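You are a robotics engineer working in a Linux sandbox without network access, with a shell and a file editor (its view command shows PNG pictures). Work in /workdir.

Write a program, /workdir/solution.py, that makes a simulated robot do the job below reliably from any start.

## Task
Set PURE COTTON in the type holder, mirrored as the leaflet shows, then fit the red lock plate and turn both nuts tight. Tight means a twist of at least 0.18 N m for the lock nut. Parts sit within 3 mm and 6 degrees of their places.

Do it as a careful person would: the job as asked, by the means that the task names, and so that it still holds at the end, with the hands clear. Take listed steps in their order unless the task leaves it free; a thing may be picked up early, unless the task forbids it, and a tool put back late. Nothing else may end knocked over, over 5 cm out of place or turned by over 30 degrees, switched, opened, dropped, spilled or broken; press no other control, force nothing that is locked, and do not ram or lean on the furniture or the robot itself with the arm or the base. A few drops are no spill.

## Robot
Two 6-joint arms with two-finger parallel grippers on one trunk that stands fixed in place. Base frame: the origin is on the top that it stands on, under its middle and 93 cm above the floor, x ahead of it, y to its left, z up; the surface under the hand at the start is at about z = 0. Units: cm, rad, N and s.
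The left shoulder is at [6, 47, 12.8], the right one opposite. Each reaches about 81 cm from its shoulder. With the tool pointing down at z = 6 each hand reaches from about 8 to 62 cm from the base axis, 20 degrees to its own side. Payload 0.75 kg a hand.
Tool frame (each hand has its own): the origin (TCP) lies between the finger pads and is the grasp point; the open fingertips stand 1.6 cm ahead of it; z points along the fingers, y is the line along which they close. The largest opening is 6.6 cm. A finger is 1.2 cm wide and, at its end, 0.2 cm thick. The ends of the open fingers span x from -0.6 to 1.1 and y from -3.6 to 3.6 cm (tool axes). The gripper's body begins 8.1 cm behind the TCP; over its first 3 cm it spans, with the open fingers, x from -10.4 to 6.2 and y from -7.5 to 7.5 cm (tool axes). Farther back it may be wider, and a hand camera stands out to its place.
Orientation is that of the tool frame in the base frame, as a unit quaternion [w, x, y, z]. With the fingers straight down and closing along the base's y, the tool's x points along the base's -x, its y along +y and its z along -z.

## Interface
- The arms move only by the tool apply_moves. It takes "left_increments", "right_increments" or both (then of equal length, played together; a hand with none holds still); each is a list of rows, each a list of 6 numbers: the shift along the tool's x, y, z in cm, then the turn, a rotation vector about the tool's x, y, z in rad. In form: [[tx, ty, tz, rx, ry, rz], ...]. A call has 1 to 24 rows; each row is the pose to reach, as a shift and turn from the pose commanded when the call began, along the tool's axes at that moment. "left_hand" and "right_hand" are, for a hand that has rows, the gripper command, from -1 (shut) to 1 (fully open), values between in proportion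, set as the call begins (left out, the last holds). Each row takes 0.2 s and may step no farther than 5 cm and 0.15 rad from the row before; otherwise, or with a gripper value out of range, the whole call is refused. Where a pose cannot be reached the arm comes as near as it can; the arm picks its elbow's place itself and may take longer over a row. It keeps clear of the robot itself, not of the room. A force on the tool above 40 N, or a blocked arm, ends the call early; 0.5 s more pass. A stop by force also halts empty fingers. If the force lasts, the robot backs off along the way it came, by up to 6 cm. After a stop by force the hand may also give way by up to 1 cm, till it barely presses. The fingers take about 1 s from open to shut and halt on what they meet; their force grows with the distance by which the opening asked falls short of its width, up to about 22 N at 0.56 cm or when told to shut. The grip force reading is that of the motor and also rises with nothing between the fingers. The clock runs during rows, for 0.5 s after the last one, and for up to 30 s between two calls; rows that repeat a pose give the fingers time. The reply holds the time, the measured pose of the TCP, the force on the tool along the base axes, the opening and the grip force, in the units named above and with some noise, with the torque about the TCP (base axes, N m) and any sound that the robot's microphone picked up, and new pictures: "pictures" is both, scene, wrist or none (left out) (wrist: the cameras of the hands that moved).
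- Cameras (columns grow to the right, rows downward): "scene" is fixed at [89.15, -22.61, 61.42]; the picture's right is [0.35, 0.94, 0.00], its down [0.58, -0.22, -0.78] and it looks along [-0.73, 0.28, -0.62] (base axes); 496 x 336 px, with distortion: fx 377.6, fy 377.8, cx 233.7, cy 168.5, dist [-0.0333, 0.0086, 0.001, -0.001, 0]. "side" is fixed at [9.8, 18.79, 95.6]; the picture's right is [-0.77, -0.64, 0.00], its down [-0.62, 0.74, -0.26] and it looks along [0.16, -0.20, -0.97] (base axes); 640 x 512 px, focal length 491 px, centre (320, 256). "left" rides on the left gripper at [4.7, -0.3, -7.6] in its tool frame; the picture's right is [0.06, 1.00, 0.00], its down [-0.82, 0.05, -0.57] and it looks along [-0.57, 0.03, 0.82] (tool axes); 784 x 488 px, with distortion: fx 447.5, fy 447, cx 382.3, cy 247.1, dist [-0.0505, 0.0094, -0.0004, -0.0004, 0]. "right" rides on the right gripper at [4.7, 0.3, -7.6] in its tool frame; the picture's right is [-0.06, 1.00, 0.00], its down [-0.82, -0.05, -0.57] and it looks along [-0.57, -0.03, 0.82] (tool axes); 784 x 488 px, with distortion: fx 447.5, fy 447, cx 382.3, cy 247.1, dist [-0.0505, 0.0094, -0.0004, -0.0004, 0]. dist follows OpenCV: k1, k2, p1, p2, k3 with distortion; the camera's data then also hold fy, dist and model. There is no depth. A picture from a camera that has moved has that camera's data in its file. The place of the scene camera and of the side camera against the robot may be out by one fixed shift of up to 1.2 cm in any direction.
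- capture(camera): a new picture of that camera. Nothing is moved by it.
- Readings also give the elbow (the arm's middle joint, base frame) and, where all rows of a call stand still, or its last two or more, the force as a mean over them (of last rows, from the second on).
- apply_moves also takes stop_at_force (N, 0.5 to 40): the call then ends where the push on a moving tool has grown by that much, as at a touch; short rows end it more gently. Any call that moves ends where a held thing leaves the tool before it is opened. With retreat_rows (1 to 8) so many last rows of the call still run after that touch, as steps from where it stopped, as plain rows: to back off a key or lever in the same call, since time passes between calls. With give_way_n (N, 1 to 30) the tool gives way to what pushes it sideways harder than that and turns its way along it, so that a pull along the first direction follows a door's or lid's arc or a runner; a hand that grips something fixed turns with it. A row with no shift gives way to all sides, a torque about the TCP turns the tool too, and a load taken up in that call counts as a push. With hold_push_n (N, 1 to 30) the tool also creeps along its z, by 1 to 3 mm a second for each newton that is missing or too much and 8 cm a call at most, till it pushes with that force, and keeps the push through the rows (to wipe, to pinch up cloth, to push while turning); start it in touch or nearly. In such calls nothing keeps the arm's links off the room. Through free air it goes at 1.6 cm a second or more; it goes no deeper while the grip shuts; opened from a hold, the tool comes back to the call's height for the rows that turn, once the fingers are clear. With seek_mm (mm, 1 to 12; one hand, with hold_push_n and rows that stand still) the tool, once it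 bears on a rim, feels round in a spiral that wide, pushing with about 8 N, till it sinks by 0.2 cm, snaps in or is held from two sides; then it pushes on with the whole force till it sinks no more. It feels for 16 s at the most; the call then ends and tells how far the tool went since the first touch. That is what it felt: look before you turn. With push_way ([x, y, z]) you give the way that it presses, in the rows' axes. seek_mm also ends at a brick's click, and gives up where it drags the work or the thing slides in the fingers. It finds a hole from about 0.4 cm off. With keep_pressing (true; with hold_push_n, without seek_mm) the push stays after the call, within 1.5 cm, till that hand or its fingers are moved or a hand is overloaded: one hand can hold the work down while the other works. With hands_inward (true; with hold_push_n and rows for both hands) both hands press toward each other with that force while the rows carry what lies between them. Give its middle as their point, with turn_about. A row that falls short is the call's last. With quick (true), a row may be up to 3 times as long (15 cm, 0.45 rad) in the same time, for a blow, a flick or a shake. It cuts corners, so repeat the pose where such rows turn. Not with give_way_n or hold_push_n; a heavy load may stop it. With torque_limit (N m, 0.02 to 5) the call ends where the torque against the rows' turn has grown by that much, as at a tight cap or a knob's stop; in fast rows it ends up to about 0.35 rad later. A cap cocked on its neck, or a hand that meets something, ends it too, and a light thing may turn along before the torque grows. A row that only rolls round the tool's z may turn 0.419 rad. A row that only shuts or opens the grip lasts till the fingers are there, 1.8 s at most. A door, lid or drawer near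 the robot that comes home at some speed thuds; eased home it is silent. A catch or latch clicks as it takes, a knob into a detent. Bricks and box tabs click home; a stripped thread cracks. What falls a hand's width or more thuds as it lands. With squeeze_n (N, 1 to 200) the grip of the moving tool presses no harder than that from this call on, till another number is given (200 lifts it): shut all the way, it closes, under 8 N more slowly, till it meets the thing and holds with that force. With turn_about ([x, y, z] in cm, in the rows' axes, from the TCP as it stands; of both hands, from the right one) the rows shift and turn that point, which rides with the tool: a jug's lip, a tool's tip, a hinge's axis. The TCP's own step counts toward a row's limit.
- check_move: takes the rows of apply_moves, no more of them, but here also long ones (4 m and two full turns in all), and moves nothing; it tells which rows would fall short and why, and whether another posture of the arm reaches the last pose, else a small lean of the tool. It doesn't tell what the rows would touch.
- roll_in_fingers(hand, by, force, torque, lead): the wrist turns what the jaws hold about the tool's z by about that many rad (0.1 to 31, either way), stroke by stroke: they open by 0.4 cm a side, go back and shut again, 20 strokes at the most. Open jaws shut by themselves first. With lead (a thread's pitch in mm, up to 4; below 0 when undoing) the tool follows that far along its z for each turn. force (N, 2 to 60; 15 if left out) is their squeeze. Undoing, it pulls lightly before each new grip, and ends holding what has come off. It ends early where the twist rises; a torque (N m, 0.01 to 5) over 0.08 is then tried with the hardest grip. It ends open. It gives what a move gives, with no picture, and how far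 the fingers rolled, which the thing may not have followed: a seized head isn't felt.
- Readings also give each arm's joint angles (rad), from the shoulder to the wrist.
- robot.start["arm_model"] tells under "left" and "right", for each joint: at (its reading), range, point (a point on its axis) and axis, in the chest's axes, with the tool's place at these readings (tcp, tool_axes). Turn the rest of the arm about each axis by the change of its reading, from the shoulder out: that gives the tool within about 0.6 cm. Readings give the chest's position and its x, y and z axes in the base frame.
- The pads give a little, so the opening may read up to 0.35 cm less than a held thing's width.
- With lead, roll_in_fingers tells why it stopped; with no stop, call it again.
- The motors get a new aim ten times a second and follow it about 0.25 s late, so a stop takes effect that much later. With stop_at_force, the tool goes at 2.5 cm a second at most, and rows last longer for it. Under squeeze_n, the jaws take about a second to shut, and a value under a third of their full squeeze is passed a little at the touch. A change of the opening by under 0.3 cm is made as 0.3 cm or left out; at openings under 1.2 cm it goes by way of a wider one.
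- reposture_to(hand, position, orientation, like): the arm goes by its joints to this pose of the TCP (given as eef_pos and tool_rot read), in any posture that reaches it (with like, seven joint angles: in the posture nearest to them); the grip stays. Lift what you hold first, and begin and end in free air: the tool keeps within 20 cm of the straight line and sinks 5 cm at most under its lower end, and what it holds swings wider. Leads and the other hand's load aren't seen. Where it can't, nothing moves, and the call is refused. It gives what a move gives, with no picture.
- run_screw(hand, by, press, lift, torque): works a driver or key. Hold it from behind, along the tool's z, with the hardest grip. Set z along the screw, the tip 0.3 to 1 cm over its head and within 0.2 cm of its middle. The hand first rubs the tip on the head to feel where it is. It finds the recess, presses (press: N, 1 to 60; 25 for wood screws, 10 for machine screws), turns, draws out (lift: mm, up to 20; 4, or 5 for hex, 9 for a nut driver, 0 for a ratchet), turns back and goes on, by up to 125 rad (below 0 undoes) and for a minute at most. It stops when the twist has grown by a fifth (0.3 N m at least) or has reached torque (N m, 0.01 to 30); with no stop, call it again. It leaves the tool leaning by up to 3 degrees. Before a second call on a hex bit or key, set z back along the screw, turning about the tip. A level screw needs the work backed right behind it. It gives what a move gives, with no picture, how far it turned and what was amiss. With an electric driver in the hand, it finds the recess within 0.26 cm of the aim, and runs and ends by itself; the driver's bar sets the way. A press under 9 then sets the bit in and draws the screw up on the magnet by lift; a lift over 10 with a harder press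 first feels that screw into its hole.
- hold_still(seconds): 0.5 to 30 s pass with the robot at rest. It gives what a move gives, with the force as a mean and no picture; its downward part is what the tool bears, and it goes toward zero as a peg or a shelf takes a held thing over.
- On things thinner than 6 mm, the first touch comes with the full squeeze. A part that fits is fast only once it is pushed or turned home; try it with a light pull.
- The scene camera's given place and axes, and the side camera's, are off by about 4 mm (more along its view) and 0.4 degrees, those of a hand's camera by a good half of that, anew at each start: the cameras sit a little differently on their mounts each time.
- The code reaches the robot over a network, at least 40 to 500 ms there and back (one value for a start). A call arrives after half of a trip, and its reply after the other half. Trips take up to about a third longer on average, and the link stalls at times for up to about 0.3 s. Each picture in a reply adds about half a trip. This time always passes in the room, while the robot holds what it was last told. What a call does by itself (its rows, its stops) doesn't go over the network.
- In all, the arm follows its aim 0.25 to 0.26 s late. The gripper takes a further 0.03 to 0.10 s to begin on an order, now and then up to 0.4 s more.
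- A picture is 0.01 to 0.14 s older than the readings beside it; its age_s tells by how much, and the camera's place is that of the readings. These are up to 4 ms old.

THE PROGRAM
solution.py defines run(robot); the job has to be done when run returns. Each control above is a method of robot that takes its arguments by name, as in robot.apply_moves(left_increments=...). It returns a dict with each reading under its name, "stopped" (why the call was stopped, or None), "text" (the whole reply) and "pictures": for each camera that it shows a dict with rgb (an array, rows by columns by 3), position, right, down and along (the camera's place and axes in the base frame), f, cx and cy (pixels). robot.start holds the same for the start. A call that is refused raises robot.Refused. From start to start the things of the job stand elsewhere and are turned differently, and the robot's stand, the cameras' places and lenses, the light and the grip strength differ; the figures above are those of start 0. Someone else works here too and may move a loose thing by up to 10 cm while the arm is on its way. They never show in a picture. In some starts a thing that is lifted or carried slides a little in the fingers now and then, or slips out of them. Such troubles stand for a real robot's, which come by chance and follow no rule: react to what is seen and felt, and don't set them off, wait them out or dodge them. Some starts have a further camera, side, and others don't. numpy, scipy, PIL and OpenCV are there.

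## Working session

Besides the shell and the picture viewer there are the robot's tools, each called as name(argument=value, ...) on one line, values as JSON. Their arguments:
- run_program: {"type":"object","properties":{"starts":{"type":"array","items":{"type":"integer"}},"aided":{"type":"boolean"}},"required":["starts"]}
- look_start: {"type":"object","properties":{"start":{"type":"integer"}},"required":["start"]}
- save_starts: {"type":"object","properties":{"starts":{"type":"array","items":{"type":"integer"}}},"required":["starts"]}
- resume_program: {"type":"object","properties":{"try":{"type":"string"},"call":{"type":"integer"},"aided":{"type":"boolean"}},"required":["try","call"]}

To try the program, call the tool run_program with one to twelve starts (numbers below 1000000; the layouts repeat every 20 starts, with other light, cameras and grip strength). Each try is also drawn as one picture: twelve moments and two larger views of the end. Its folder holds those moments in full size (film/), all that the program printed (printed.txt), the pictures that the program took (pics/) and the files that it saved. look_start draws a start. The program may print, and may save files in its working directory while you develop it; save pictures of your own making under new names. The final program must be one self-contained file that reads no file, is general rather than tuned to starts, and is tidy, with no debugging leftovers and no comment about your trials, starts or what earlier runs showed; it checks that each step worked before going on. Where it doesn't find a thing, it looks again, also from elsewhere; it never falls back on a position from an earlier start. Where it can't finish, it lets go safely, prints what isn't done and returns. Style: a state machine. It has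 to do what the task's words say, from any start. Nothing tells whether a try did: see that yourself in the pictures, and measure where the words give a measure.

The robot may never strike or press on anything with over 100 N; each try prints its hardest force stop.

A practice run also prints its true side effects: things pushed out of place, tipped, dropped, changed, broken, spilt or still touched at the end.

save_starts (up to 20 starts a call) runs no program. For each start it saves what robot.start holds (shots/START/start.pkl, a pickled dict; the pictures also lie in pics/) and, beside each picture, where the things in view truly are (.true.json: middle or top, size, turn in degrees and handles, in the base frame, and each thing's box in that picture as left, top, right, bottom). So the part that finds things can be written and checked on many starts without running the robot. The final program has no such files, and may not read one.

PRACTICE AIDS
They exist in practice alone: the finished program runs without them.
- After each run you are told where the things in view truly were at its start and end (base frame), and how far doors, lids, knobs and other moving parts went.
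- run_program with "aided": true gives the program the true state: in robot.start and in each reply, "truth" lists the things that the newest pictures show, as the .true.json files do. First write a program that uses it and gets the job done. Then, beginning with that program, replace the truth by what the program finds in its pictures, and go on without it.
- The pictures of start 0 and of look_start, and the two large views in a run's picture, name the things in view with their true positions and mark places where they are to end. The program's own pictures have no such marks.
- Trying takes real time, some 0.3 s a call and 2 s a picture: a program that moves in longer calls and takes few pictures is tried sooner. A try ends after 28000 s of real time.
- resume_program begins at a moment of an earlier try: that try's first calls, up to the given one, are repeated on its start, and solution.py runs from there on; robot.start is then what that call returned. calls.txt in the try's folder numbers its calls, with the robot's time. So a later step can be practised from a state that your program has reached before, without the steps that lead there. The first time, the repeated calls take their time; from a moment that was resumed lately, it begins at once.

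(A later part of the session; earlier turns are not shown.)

```bash
cd /workdir; ls; cat build.sh; wc -l src/*; ls runs | tail -15; df -h /workdir | tail -1
```

```text
__pycache__
backups
build.sh
dev
pics
runs
shots
solution.py
src
start0
view
#!/bin/sh
# build.sh            -> final solution.py ;  build.sh dev [extra.py] -> with logging hooks
cd /workdir
cat src/*.py > solution.py
if [ "$1" = dev ]; then cat dev/hooks.py $2 >> solution.py; fi
python3 -m py_compile solution.py
   107 src/a_geom.py
   183 src/b_shapes.py
   233 src/c_vision.py
   328 src/d_find.py
   324 src/e_arm.py
   184 src/f_bench.py
   162 src/g_plan.py
   180 src/h_skills.py
   506 src/i_job.py
  2207 total
032_start152
032_start163
033_start153
033_start154
033_start163
034_start169
034_start170
034_start171
034_start172
034_start173
034_start174
034_start175
034_start176
034_start177
034_start178
/dev/vda        252G  4.3G   77G   6% /
```

```bash
cd /workdir; cat src/h_skills.py
```

```text
# ---------------------------------------------------------------- skills

class HolderLost(Trouble):
    """The holder is not where it was."""


Match = collections.namedtuple('Match', 'score holder info model')


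class Skills:
    """Moving and looking with one arm at a time, while the other stays parked."""

    def __init__(self, robot):
        self.link, self.calibration = Link(robot), Calibration()
        self.arms = [Arm(side, self.link, self.calibration) for side in ('right', 'left')]
        self.bench = None

    def park(self, arm):
        side = np.sign(arm.kinematics.shoulder[1])
        self.travel(pose(rot(Z * side * -20 * DEG) @ DOWN, (27, 41 * side, 22)), arm=arm)

    def use(self, arm):
        if arm is not self.arm:
            self.park(self.arm)
            self.arm = arm

    def travel(self, target, opening=None, arm=None):
        """Go to a pose over whatever is in the way, raising the shoulder as far as that takes."""
        arm = arm or self.arm
        way = np.linspace(arm.angles, arm.joints_for(target), 30)
        raises = np.outer(np.arange(0, 0.6, 0.05), (0, -1, 0, 0, 0, 0))
        tools = arm.kinematics.forward(way + raises[:, None] + arm.offsets)
        room = self.bench.terrain().headroom(tools, max(arm.gap, opening or 0), arm.load)
        needed = np.minimum(2.3, np.maximum(room[0, 0] + np.arange(30), 0) - 0.05)
        needed = np.minimum(needed, np.maximum(room[0, -1] + np.arange(30)[::-1], 0) - 0.05)
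        up = raises[np.minimum((room - needed).min(1), 0).argmax()]
        arm.follow(way[0], way[-1], -up[1], opening=opening)

    def look_at(self, point, distance, bearing, slant, arms=None, earlier=()):
        """A picture of a point, taken as nearly as can be from that bearing and slant, unlike earlier ones."""
        wanted = rot(Z * bearing) @ rot(Y * slant) @ -Z
        terrain, options = self.bench.terrain(), []
        for arm, farther in itertools.product(arms or [self.arm], (0, 6)):
            tools, rays = viewpoints(arm, terrain, point, distance + farther)
            costs = 14 * angle_between(rays, wanted) + arm.effort(tools) + 3 * angle_between(tools[:, :3, 2], -Z)
            costs += 0.5 * farther + 6 * (arm is not self.arm) + 30 * (angle_between(rays, -Z) > 58 * DEG)
            for view in earlier:
                costs += 40 * np.maximum(45 * DEG - angle_between(rays, point - view.pose[:3, 3]), 0)
            options += [(costs.min(), arm, tools[costs.argmin()])] if len(tools) else []
        if not options:
            raise Trouble('no viewpoint is in reach')
        _, arm, tool = min(options, key=lambda option: option[0])
        self.use(arm)
        self.travel(tool, opening=None if arm.load else arm.FULL_GAP)
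        return arm.look()

    def bearing_of(self, point):
        """The direction from the working arm's shoulder to a point."""
        return np.arctan2(*(point - self.arm.kinematics.shoulder)[1::-1])

    def match_holder(self, view, cover=(), by_ends=False):
        """Fit the edges of the holder and of what is set in it. Returns its pose as the picture has it.

        Of fits that are nearly as good, the one nearest to what was expected is taken.
        With `by_ends` the score is no better than that of the holder's crosswise edges.
        """
        calibration, expected = self.calibration, self.calibration.holder()

        def model(mean):
            return inv(calibration.holder(mean)) @ view.camera_model(mean)

        def bodies():
            return [Body(HOLDER, expected)] + [Body(p.kind.shape, expected @ p.spot, p.play) for p in self.bench.places if p.filled]

        doubt = calibration.doubt(model)
        spread = np.sqrt(np.diag(doubt))
        reach = int(np.clip(2.5 * np.hypot(spread[:2].max() * view.scale(expected[:3, 3]), spread[3:5].max() * view.focal[0]), 9, 66))
        rolls = np.arange(-int(70 * spread[5]), int(70 * spread[5]) + 1) * 2 * DEG
        options = []
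        for start in [view.pose] + camera_guesses(view, bodies(), reach, rolls, 3, cover):
            moved = bodies()
            camera, info = fit(view, moved, (10, 7, 5, 3, 2, 2), cover, 3 * doubt, start)
            score = sum(body.score * body.count for body in moved) / max(sum(body.count for body in moved), 60)
            holder = view.pose @ inv(camera) @ expected
            if by_ends:
                ends = Body(HOLDER_ENDS, holder)
                fit(view, [ends], (2,), list(cover) + [Body(part.kind.shape, part.pose) for part in self.bench.set_parts(holder)])
                score = min(score, ends.score + 0.1)
            change = pose_to_twist(inv(view.pose) @ camera)
            options.append((score - 0.005 * change @ np.linalg.solve(doubt, change), Match(score, holder, info, model)))
        return max(options, key=lambda option: option[0])[1]

    def learn(self, view, match):
        """Let the calibration take in a picture of the holder, if it shows that well."""
        return match.score > 0.62 and self.calibration.update(match.model, inv(match.holder) @ view.pose, match.info, Calibration.PLAY)

    def see_holder(self, view, cover=()):
        """The holder's pose as this picture has it, which cancels the arm's errors near here."""
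        self.calibration.loosen_holder(0.2)
        match = self.match_holder(view, cover)
        if match.score < 0.5:
            raise HolderLost('the holder is not where it was')
        self.calibration.put_holder(match.holder, 0.05)
        return match.holder

    def see_load(self, view):
        """Find how the part sits between the fingers, where it may have slid or swung."""
        arm, load = self.arm, self.arm.load
        closing = abs(load.pose[1, :3])
        spread = np.r_[0.3 - 0.22 * closing, 0.02 + (0.01 if load.kind is NUT else 0.1) * closing]
        best = None
        for swing, x, z in sorted(grid((0, -0.2, 0.2, -0.45, 0.45), (0, -0.35, 0.35), (0, -0.35, 0.4)), key=norm):
            start = pose(rot(Y * swing), TIP + (x, 0, z)) @ shift(*-TIP) @ load.pose
            body = Body(load.kind.shape, inv(arm.mount()) @ start, spread, held=True)
            fit(view, [body], (12, 7, 4, 2, 2))
            if best is None or body.score > best.score + (0.07 if swing else 0.03):
                best = body
            if best.score > 0.7:
                break
        if best.score > 0.4:
            load.pose = arm.mount() @ best.pose
        return best

    def see_place(self, view, holder, place):
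        """The fit of the part in a place, and how far it is off in the holder's axes (shift and turn).

        It is taken to sit as it should unless another pose fits clearly better.
        """
        cover = [Body(HOLDER, holder)] + [Body(p.kind.shape, holder @ p.spot) for p in self.bench.places if p.filled and p is not place]
        loose = np.maximum(3 * place.play, (0.3, 0.15, 0.2, 0.05, 0.05, 0.001))
        starts = [(0, z, place.play, 0.15) for z in (0, 0.55) if z < place.tolerance[2]] + [(0, 0, loose, 0), (0, 0.55, loose, 0), (0.35, 0, loose, 0)]
        fits = [(fitted(view, place.kind, holder @ shift(x, 0, z) @ place.spot, spread, (8, 5, 3, 2), cover), favour) for x, z, spread, favour in starts]
        body, _ = max(fits, key=lambda option: option[0].score + option[1])
        return body, offset_from(holder, place.spot, body.pose)

    def sight(self):
        """Look at the held part and the holder together; returns the holder's pose."""
        view = self.arm.look()
        load = self.see_load(view)
        if load.score <= 0.4:
            raise Trouble(f'the {self.arm.load.kind.name} cannot be made out between the fingers')
        return self.see_holder(view, [load])

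    def steer(self, target, within, rounds=4):
        """Bring the fingertips to a pose by small steps, to `within` so much along the holder's axes.

        Returns how far off they still are.
        """
        arm, axes = self.arm, self.bench.holder[:3, :3]
        for left in range(rounds, -1, -1):
            miss = (apply(arm.tool, TIP) - apply(target, TIP)) @ axes
            wrong, askew = abs(miss) > within, norm(rotvec(arm.tool[:3, :3].T @ target[:3, :3])) > 1.6 * DEG
            if not left or not (askew or wrong.any()):
                return miss
            if askew or wrong[2] or norm(miss * wrong) > 0.33:
                arm.nudge(target, 0.6)
            else:
                arm.trim(axes @ -(miss * wrong))

    def let_go(self, opening, back):
        """Open the fingers and draw the hand back."""
        self.arm.load = None
        self.arm.grip(opening)
        self.arm.lift(back)

    def over_nut(self, arm, foot):
        """The tool's poses, from the first to the last of the longest stroke that it can make round a nut."""
        terrain, rolls = self.bench.terrain(), np.linspace(-2.6, 2.6, 27)
        outward = unit((foot - arm.kinematics.shoulder) * (1, 1, 0))
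        for lean in np.arange(0, 10, 3) * DEG:
            tool = pose(rot(np.cross(outward, Z) * lean) @ DOWN, foot) @ shift(0, 0, -TIP[2])
            tools = tool @ pose(turns(2, rolls - arm.hand_of * arm.joints_for(tool)[5]))
            good = arm.can_reach(tools) & (terrain.over(carry(tools, BODY_POINTS), 1).min(-1) > 0.8)
            stroke = max((list(run) for free, run in itertools.groupby(range(len(rolls)), good.__getitem__) if free), key=len, default=[])
            if len(stroke) > 8:
                return lean - 0.004 * len(stroke), tools[stroke]
        return np.inf, None
```

```bash
cd /workdir; cat src/i_job.py
```

```text
# ---------------------------------------------------------------- the state machine

class Job(Skills):
    """Each state does one step and returns the next state."""
    NUT_OPENING = 4.8
    TIGHT = 0.24  # N m as the wrist reads it: 0.18 on the nut, and the wrist's own friction

    def __init__(self, robot):
        super().__init__(robot)
        self.tries = collections.Counter()
        self.plan = self.doubtful = self.unseen = self.nut = self.stroke = None
        self.survey_views, self.checked = [], False
        self.hitches = Trouble, robot.Refused, ValueError, cv2.error  # the last two come of a useless picture

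    def run(self):
        state = self.prepare
        while state:
            try:
                state = state()
            except self.hitches as trouble:
                print(f'{state.__name__}: {trouble}')
                self.bench.holder_known &= not isinstance(trouble, HolderLost)
                state = self.recover if self.may('recover', 30) else None
        self.finish()

    def may(self, what, limit):
        self.tries[what] += 1
        return self.tries[what] <= limit

    # Getting to know the bench

    def prepare(self):
        """Find the hand cameras' mounts and the mat, and get one arm out of the way."""
        pictures = self.link.robot.start['pictures']
        for arm in self.arms:
            arm.calibrate_mount(pictures[arm.side])
        mat = find_mat([View(picture) for picture in pictures.values()])
        self.bench = Bench(shift(35, 0, 0) if mat is None else mat, self.calibration)
        self.park(self.arms[1])
        return self.find_holder

    def find_holder(self):
        """Look for the holder from above, and tell its two ends apart."""
        if not self.may('find holder', 10):
            return None
        bench, calibration = self.bench, self.calibration
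        for n, (x, y) in enumerate([(-4, -1), (3, 0), (-7, -9), (-7, 9), (7, -9), (7, 9)], self.tries['find holder'] - 1):
            target = apply(bench.mat, (x, y, MAT_TOP))
            bearing = self.bearing_of(target) - n % 3 * 0.7
            rough = find_holder(self.look_at(target, 33, bearing, 15 * DEG), bench.mat)
            if rough is not None:
                view = self.look_at(rough[:3, 3], 28, bearing + wrap(yaw_of(rough) + np.pi / 2 * n - bearing, np.pi), 25 * DEG)
                rough = find_holder(view, bench.mat)
            if rough is not None:
                cover = [self.see_load(view)] if self.arm.load else []
                matches = []
                for turn in (0, np.pi):
                    calibration.put_holder(rough @ pose(rot(Z * turn)), 1.2)
                    matches.append(self.match_holder(view, cover, by_ends=True))
                worse, best = sorted(matches, key=lambda match: match.score)
                calibration.put_holder(best.holder, 3)
                if best.score > worse.score + 0.1 and self.learn(view, best):
                    bench.holder_known = True
                    return self.choose
        return self.find_holder

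    def calibrate(self):
        """Learn the working arm's errors from pictures of the holder from several sides."""
        centre, good = self.bench.holder[:3, 3] + Z, 0
        for bearing, slant, distance in ((0, 40, 21), (70, 30, 22), (130, 40, 19), (-60, 45, 19), (-125, 28, 22), (30, 20, 25), (180, 35, 22)):
            view = self.look_at(centre, distance, self.bearing_of(centre) + bearing * DEG, slant * DEG)
            good += self.learn(view, self.match_holder(view, by_ends=True))
            if good == 5:
                break
        if good < 4:
            raise HolderLost('the holder was not seen often enough')
        self.arm.calibrated = True
        return self.choose

    def begin_survey(self):
        """Mark the ground on which parts are to be looked for, more of it each time."""
        if not self.may('survey', 8):
            return None
        bench = self.bench
        spots = apply(bench.mat, grid(np.arange(-27.5, 19, 2), np.arange(-26, 35, 2), [2.5]))
        near = beyond_mat(bench.mat, spots) < 3.3 + 3 * (self.tries['survey'] - 1)
        self.unseen, self.survey_views = spots[near & (Terrain(bench.mat, []).over(spots, 0.5) > 0)], []
        bench.forget()
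        if self.tries['survey'] % 3 == 0:
            bench.foreign = []
        return self.check_holder if bench.set_parts() else self.choose

    def survey(self):
        """Take pictures with the working arm of as much of the unseen ground as it can see well."""
        arm, bench = self.arm, self.bench
        rounds = self.tries['survey']
        targets = apply(bench.mat, grid(np.linspace(-15, 15, 5), np.linspace(-21, 21, 6), [2.5])) + (rounds - 1) % 3
        tools, rays = viewpoints(arm, bench.terrain(), targets, 28 - 3 * ((rounds - 1) % 2))
        tools = tools[angle_between(rays, -Z) < 28 * DEG]
        shows = arm.would_show(tools, self.unseen)
        last = all(other.surveyed == rounds or other is arm for other in self.arms)
        while True:
            best = (shows.sum(1) / (6 + arm.effort(tools))).argmax()
            if shows[best].sum() < (1 if last else 14):
                break
            self.travel(tools[best], opening=arm.FULL_GAP)
            self.survey_views.append(arm.look())
            self.unseen, shows = self.unseen[~shows[best]], shows[:, ~shows[best]]
        arm.surveyed = rounds
        if not last:
            self.use(next(other for other in self.arms if other is not arm))
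            return self.choose
        for view in self.survey_views:
            view.pose = view.camera_model(self.calibration.mean)
        mat = find_mat(self.survey_views)
        bench.mat = bench.mat if mat is None else mat
        for view in self.survey_views:
            bench.observe(view)
        self.unseen, self.survey_views = None, []
        return self.choose

    def inspect(self):
        """Look from several sides at something that does not lie as parts usually do, till it is clear."""
        bench, vague = self.bench, self.doubtful
        outward, taken, views, middles = bench.outward(vague.centre), [], [], []
        others = bench.set_parts() + [other for other in bench.parts if other.sure]
        bench.parts.remove(vague)
        bench.foreign.append(vague)
        score, part = 0, None
        for turn, slant in ((30, 25), (-100, 45), (150, 45), (-160, 40), (80, 40)):
            bearing = np.arctan2(-outward[1], -outward[0]) + (turn + 40 * self.tries['survey'] - 40) * DEG
            view = self.look_at(vague.centre, 21 if vague.kind is PLATE else 17, bearing, slant * DEG, self.arms, taken)
            seen = min(find_parts(view, bench.mat, others), key=lambda seen: apart(view, vague, seen), default=None)
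            taken.append(view)
            if seen is None or apart(view, vague, seen) > 2.6:
                if len(taken) > len(views) + 1:
                    break
                continue
            if seen.sure and not bench.on_holder(seen):
                score, part = 1, seen
                break
            views.append(view)
            middles.append(view.project(seen.centre))
            if len(views) > 1:
                score, part = identify(views, vague.kind, meeting_point(views, middles, np.ones(len(views))))
                part, clear = part and levelled(part), True
                if part and not part.kind.fitting:
                    part, clear = read_block(part, views, outward)
                if part and clear and score > 0.74 or len(views) > 2 and score < 0.45:
                    break
        if not views:
            bench.foreign.remove(vague)
            for view in taken:
                bench.observe(view)
        elif part and score > (0.6 if beyond_mat(bench.mat, part.centre) < 2 else 0.72):
            bench.foreign.remove(vague)
            place = bench.place_of(part)
            if place:
                place.filled = True
            else:
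                bench.add(part)
        return self.choose

    # Deciding

    def choose(self):
        """Decide what has to be done next."""
        bench, places = self.bench, self.bench.open_places()
        if not self.may('step', 200):
            return None
        if not bench.holder_known:
            return self.find_holder
        if self.arm.load:
            return self.choose_for_load
        if not self.arm.calibrated:
            return self.calibrate
        if self.unseen is not None:
            return self.survey
        if not self.tries['survey']:
            return self.begin_survey
        self.nut = next((place for place in bench.places if place.kind is NUT and place.filled and not place.tight), None)
        if not self.checked and (self.nut or not places or places[0].kind is PLATE):
            return self.check_holder
        if self.nut:
            return self.reach_nut
        return self.choose_part if places else None

    def choose_part(self):
        """Plan for a part that is needed now; failing that, find out more or make room."""
        bench, places = self.bench, self.bench.open_places()
        strays = [part for part in bench.parts if bench.on_holder(part)]
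        known = [part for part in strays or bench.parts if part.sure]
        wanted = [part for part in known if strays or any(part.kind is place.kind for place in places)]
        lying = [part for part in known if not part.upright and part.kind not in (PLATE, NUT) and places[0].kind in TYPES.values()]
        self.plan = self.plan_for(wanted) or self.plan_for(lying)
        if self.plan:
            return self.approach
        unsure = [part for part in strays or bench.parts if not part.sure and (strays or (part.kind is PLATE) == (places[0].kind is PLATE))]
        if unsure and not wanted:
            self.doubtful = min(unsure, key=lambda part: beyond_mat(bench.mat, part.centre))
            return self.inspect
        for part in wanted + lying:
            for other in sorted(bench.parts, key=lambda other: norm(other.centre - part.centre))[1:]:
                if norm(other.centre - part.centre) < 4 + other.kind.size.max():
                    self.doubtful, self.plan = other, self.plan_for([other] * other.sure, [])
                    if self.plan or not other.sure:
                        return self.approach if other.sure else self.inspect
            self.plan = plan_push(bench, self.arms, part)
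            if self.plan:
                return self.approach
        return self.begin_survey

    def plan_for(self, parts, places=None, arms=None):
        """The best plan that takes one of these parts to an open place, or else brings it nearer to that."""
        bench = self.bench
        places = bench.open_places() if places is None else places
        grips = [[grip._replace(cost=grip.cost + 4 * (grip.arm is not self.arm)) for grip in grips_of(bench, arms or self.arms, part)]
                 for part in parts]
        plans = [plan_fit(bench, some, place) for part, some in zip(parts, grips) for place in places if place.kind is part.kind]
        if not any(plans):
            plans = [plan_put(bench, self.arms, some) for some in grips]
        return min(filter(None, plans), key=lambda plan: plan.cost, default=None)

    def choose_for_load(self):
        """After a hitch, try the same place once more, and else put the part down."""
        bench, plan = self.bench, self.plan
        grips = [plan.grip._replace(hold=self.arm.load.pose)]
        again = plan.place in bench.open_places() and self.may((plan.place, self.tries['pick']), 2)
        self.plan = (again and plan_fit(bench, grips, plan.place)) or plan_put(bench, self.arms, grips, anyhow=True)
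        if not self.plan:
            self.plan = plan
            return None
        return self.set_part if self.plan.place else self.put_aside

    # Moving a part

    def approach(self):
        """Hover over the part, look at it from close by and plan again with what is seen."""
        bench, grip = self.bench, self.plan.grip
        self.use(grip.arm)
        hover = grip.part.pose @ grip.tool @ APPROACH
        self.travel(hover, self.arm.FULL_GAP)
        view = self.arm.look()
        bench.observe(view)
        part = bench.confirm(view, grip.part)
        places = [self.plan.place] if self.plan.place else []
        plan = part and (self.plan_for([part], places, [self.arm]) or not grip.opening and plan_push(bench, [self.arm], part))
        if not plan:
            return self.choose
        self.plan = plan
        change = pose_to_twist(inv(hover) @ part.pose @ plan.grip.tool @ APPROACH)
        near = norm(change[:3]) < 1.6 and norm(change[3:]) < 25 * DEG
        return self.go_down if near or not self.may(('approach', self.tries['step']), 2) else self.approach

    def go_down(self):
        """Lower the fingers round the part, or beside it."""
        arm, grip = self.arm, self.plan.grip
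        tool = grip.part.pose @ grip.tool
        if norm(rotvec(arm.tool[:3, :3].T @ tool[:3, :3])) > 25 * DEG:
            self.travel(tool @ APPROACH)
        arm.nudge(tool @ shift(0, 0, -2.8), 1., opening=grip.opening)
        self.steer(tool @ shift(0, 0, -2.1), (0.15, 0.15, 0.5), 2)
        if (abs(self.steer(tool, (0.15, 0.15, 0.25), 5)) > (0.4, 0.4, 0.55)).any():
            self.bench.doubt(grip.part)
            raise Trouble('the fingers do not get down to the part')
        return self.pick if grip.opening else self.push

    def pick(self):
        """Take hold, check the opening and lift."""
        arm, grip = self.arm, self.plan.grip
        part = grip.part
        self.tries['pick'] += 1
        arm.grip(0, rows=4)
        if abs(arm.gap + 0.08 - np.ptp(part.kind.hull @ grip.hold[1, :3])) > (0.33 if part.upright else 0.55):
            self.bench.doubt(part)
            raise Trouble('the part was not gripped')
        self.bench.parts.remove(part)
        arm.load = Part(part.kind, grip.hold.copy())
        arm.lift(Z * 4)
        return self.set_part if self.plan.place else self.put_aside

    def push(self):
        """Slide the part along with the shut fingers, and see where it has come to."""
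        arm, part = self.arm, self.plan.grip.part
        tool, way = part.pose @ self.plan.grip.tool, (self.plan.spot - part.pose)[:3, 3]
        for length in np.linspace(0, norm(way) + 0.8, 5)[1:]:
            self.steer(shift(*unit(way) * length) @ tool, 0.3, 2)
        part.pose = self.plan.spot
        self.bench.add(part)
        arm.lift(tool[:3, :3] @ APPROACH[:3, 3] - 0.5 * unit(way))
        arm.grip(arm.FULL_GAP)
        self.bench.observe(arm.look())
        return self.choose

    def put_aside(self):
        """Put the part down on the mat, and see how it has come to rest."""
        arm, bench, plan = self.arm, self.bench, self.plan
        tool = plan.spot @ inv(plan.grip.hold)
        self.travel(shift(0, 0, 3.5) @ tool)
        self.see_load(arm.look())
        tool[2, 3] += MAT_TOP + 0.03 - apply(tool, arm.load.hull)[:, 2].min()
        self.steer(shift(0, 0, 0.8) @ tool, 0.4, 2)
        self.steer(tool, (0.4, 0.4, 0.15), 3)
        part = levelled(arm.carried, 40 * DEG)
        part.pose[2, 3] += MAT_TOP - part.hull[:, 2].min()
        self.let_go(min(plan.grip.opening + 0.6, arm.FULL_GAP), tool[:3, :3] @ APPROACH[:3, 3])
        bench.add(part)
        if not part.upright:
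            bench.doubt(part)
        bench.observe(arm.look())
        return self.choose

    def set_part(self):
        """Lower the part onto the studs, or between the rails a little aside and slide it up to the row."""
        arm, place, spot = self.arm, self.plan.place, self.plan.spot
        holder = self.bench.holder
        aside = 0.5 * (place.kind not in (PLATE, NUT))

        def goal(x, z):
            tool = holder @ shift(x, 0, z) @ spot @ inv(arm.load.pose)
            if not arm.can_reach(tool, 0.1):
                raise Trouble(f'the place of the {place.kind.name} is out of reach')
            return tool

        def height():
            return (inv(holder) @ arm.carried.pose - spot)[2, 3]

        def entered():
            return height() < place.entry - 0.25

        self.travel(goal(aside, place.entry + 3))
        holder = self.sight()
        self.steer(goal(aside, place.entry + 1.1), (0.2, 0.2, 0.4), 2)
        holder = self.sight()
        fine = 0.2 if aside else 0.07, 0.06, 0.25
        self.steer(goal(aside, place.entry + 0.3), fine, 5)
        for _ in range(4 if aside else 2):
            arm.nudge(goal(aside, max(place.entry - 0.5, height() - 0.9)), 0.4)
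            if entered():
                break
            self.steer(goal(aside, height()), fine, 2)
        if not entered() and not aside:
            arm.feel()
            holder = self.sight()
        if not entered():
            raise Trouble(f'the {place.kind.name} does not go in')
        if aside:
            self.steer(goal(aside, 0.22), (0.4, 0.2, 0.2), 2)
            self.steer(goal(-0.05, 0.22), (0.09, 0.2, 0.3), 3)
        self.steer(goal(-0.05 * bool(aside), place.depth), (0.12, 0.2, 0.2), 2)
        holder = self.sight()
        if height() > place.entry - 0.22:
            raise Trouble(f'the {place.kind.name} has not gone in')
        return self.release

    def release(self):
        """Let the part go in its place, and see that it sits there."""
        place = self.plan.place
        self.let_go(self.arm.gap + (0.5 if place.kind is PLATE else 1.6), Z * 4.5)
        place.filled, place.spot, self.checked = True, self.plan.spot, place.kind is NUT
        self.arm.grip(self.arm.FULL_GAP)
        view = self.arm.look()
        self.verify(view, self.see_holder(view), place)
        return self.choose

    def verify(self, view, holder, place):
        """See that a part sits in its place. If two pictures deny it, it and those after it are loose again."""
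        for again in (False, True):
            if again:
                point = apply(holder @ place.spot, place.kind.middle)
                view = self.look_at(point, 16, yaw_of(holder) - np.sign(place.spot[1, 3]) * np.pi / 2, 35 * DEG, earlier=[view])
                holder = self.see_holder(view)
            body, off = self.see_place(view, holder, place)
            if body.score > 0.45 and (abs(off) < place.tolerance).all():
                return
        print(f'the {place.kind.name} does not sit in its place')
        self.bench.unfill(place, Part(place.kind, body.pose, body.score > 0.6))

    def check_holder(self):
        """Look over everything that has been set, before the plate goes on and at the end."""
        bench = self.bench
        views = []
        for x in (-3, 3):
            point = apply(bench.holder, (x, 0, 3))
            views.append(self.look_at(point, 21, self.bearing_of(point), 10 * DEG))
            holder = self.see_holder(views[-1])
            for place in bench.places:
                if place.filled and (place.spot[0, 3] < 0) == (x < 0) and views[-1].sees(views[-1].project(apply(holder @ place.spot, place.kind.hull))).mean() > 0.8:
                    self.verify(views[-1], holder, place)
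        self.checked = True
        return self.choose

    # Turning a nut

    def reach_nut(self):
        """Bring the open fingers down beside the nut, with the wrist wound back."""
        foot = (self.bench.holder @ self.nut.spot)[:3, 3] + Z * 0.5
        cost, tools, arm = min(((*self.over_nut(arm, foot), arm) for arm in self.arms), key=lambda o: o[0] + 0.01 * (o[2] is not self.arm))
        if tools is None:
            raise Trouble('the nut is out of reach')
        self.use(arm)
        self.stroke = arm.hand_of * arm.joints_for(tools[[0, -1]])[:, 5]
        self.travel(tools[0] @ shift(0, 0, -3.5), self.NUT_OPENING)
        self.centre_on_nut(1.9, 0.3)
        return self.start_thread

    def centre_on_nut(self, height, within):
        """Bring the tips of the open fingers round the nut, so high over the plate."""
        view = self.arm.look()
        seat = self.see_holder(view) @ self.nut.spot
        body = max((fitted(view, NUT, seat @ shift(0, 0, z), (0.3, 0.3, 0.15, 0.02, 0.02, 0), (9, 5, 3, 2)) for z in (0, 0.3, 0.6)),
                   key=lambda body: body.score)
        if body.score < 0.45 or norm((body.pose - seat)[:2, 3]) > 0.6:
            self.checked = False
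            if not self.may(('miss', self.nut), 1):
                self.bench.unfill(self.nut, Part(NUT, body.pose, sure=False))
            raise Trouble('the nut is not on its stud')
        target = pose(self.arm.tool[:3, :3], (*body.pose[:2, 3], seat[2, 3] + height)) @ shift(0, 0, -TIP[2])
        within = np.array([within, within, 0.22])
        if (abs(self.steer(target, within, 5)) > within + 0.3).any():
            raise Trouble('the fingers do not come round the nut')

    def grip_nut(self, roll):
        """Wind the open hand to a roll, centre it on the nut and shut."""
        arm = self.arm
        arm.roll(roll - arm.rolled, 0.4)
        self.centre_on_nut(0.6, 0.1)
        arm.grip(0, rows=4)
        if not 2.05 < arm.gap < 2.65:
            raise Trouble('the nut was not gripped')

    def start_thread(self):
        """The first stroke bears down a little, or the arm's wandering could lift the nut off its stud."""
        return self.run_nut_down(press=1.1)

    def run_nut_down(self, press=0.):
        """One long stroke, which ends early where the nut meets the plate."""
        arm = self.arm
        if not self.may(('stroke', self.nut), 30):
            return None
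        self.grip_nut(self.stroke[0])
        if press:
            arm.aim_higher(-press)
        stopped = arm.roll(self.stroke[1] - self.stroke[0], 0.27, torque_limit=0.08)
        seated = stopped or arm.twist > self.TIGHT
        if press and not stopped:
            arm.aim_higher(press)
        arm.grip(self.NUT_OPENING)
        return self.tighten_nut if seated else self.run_nut_down

    def tighten_nut(self):
        """Short strokes till the nut withstands the twist. How well the pads hold changes from grip to grip."""
        arm, twists = self.arm, []
        roll = np.clip(arm.rolled - 0.4, self.stroke[0], self.stroke[1] - 0.9)
        while len(twists) < 6 and max(twists, default=0) < self.TIGHT + 0.06:
            self.grip_nut(roll + 0.15 * (len(twists) % 3))
            arm.roll(0.41, 0.41)
            twists.append(arm.twist)
            arm.grip(self.NUT_OPENING)
            if len(twists) > 1 and max(twists) < 0.13:
                return self.run_nut_down
        self.nut.tight, self.checked = max(twists) > self.TIGHT, False
        if not self.nut.tight and self.may(('tighten', self.nut), 3):
            return self.tighten_nut
        arm.lift(Z * 5)
        return self.choose if self.nut.tight else None

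    # Hitches and the end

    def recover(self):
        """Get the hand free. A part that has left the fingers is looked for again."""
        arm = self.arm
        lost = arm.load
        arm.load = None
        arm.grip(None)
        if lost and arm.gap > 1.2:
            arm.load = lost
        else:
            arm.grip(min(max(arm.gap, 2.2) + 1.5, arm.FULL_GAP))
        if self.bench.terrain().headroom(arm.tool, arm.gap, arm.load) < 3:
            arm.lift(Z * 4.5)
        return self.begin_survey if lost and not arm.load else self.choose

    def finish(self):
        """Put down what is still held, take the hands away and tell what is not done."""
        for step in (self.put_down, lambda: self.park(self.arm)):
            try:
                step()
            except self.hitches as trouble:
                print(f'finish: {trouble}')
        undone = [f'the {p.kind.name} is not ' + ('tight' if p.filled else 'in its place')
                  for p in self.bench.places if not p.filled or p.kind is NUT and not p.tight]
        print('Not done: ' + '; '.join(undone) + '.' if undone else 'The type is set, the plate is fitted and both nuts are tight.')

    def put_down(self):
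        arm = self.arm
        if arm.load:
            self.plan = plan_put(self.bench, self.arms, [self.plan.grip], anyhow=True)
            if self.plan:
                self.put_aside()
        elif self.bench.terrain().headroom(arm.tool, arm.gap) < 2:
            self.let_go(max(arm.gap, self.NUT_OPENING), Z * 5)


def run(robot):
    Job(robot).run()
```

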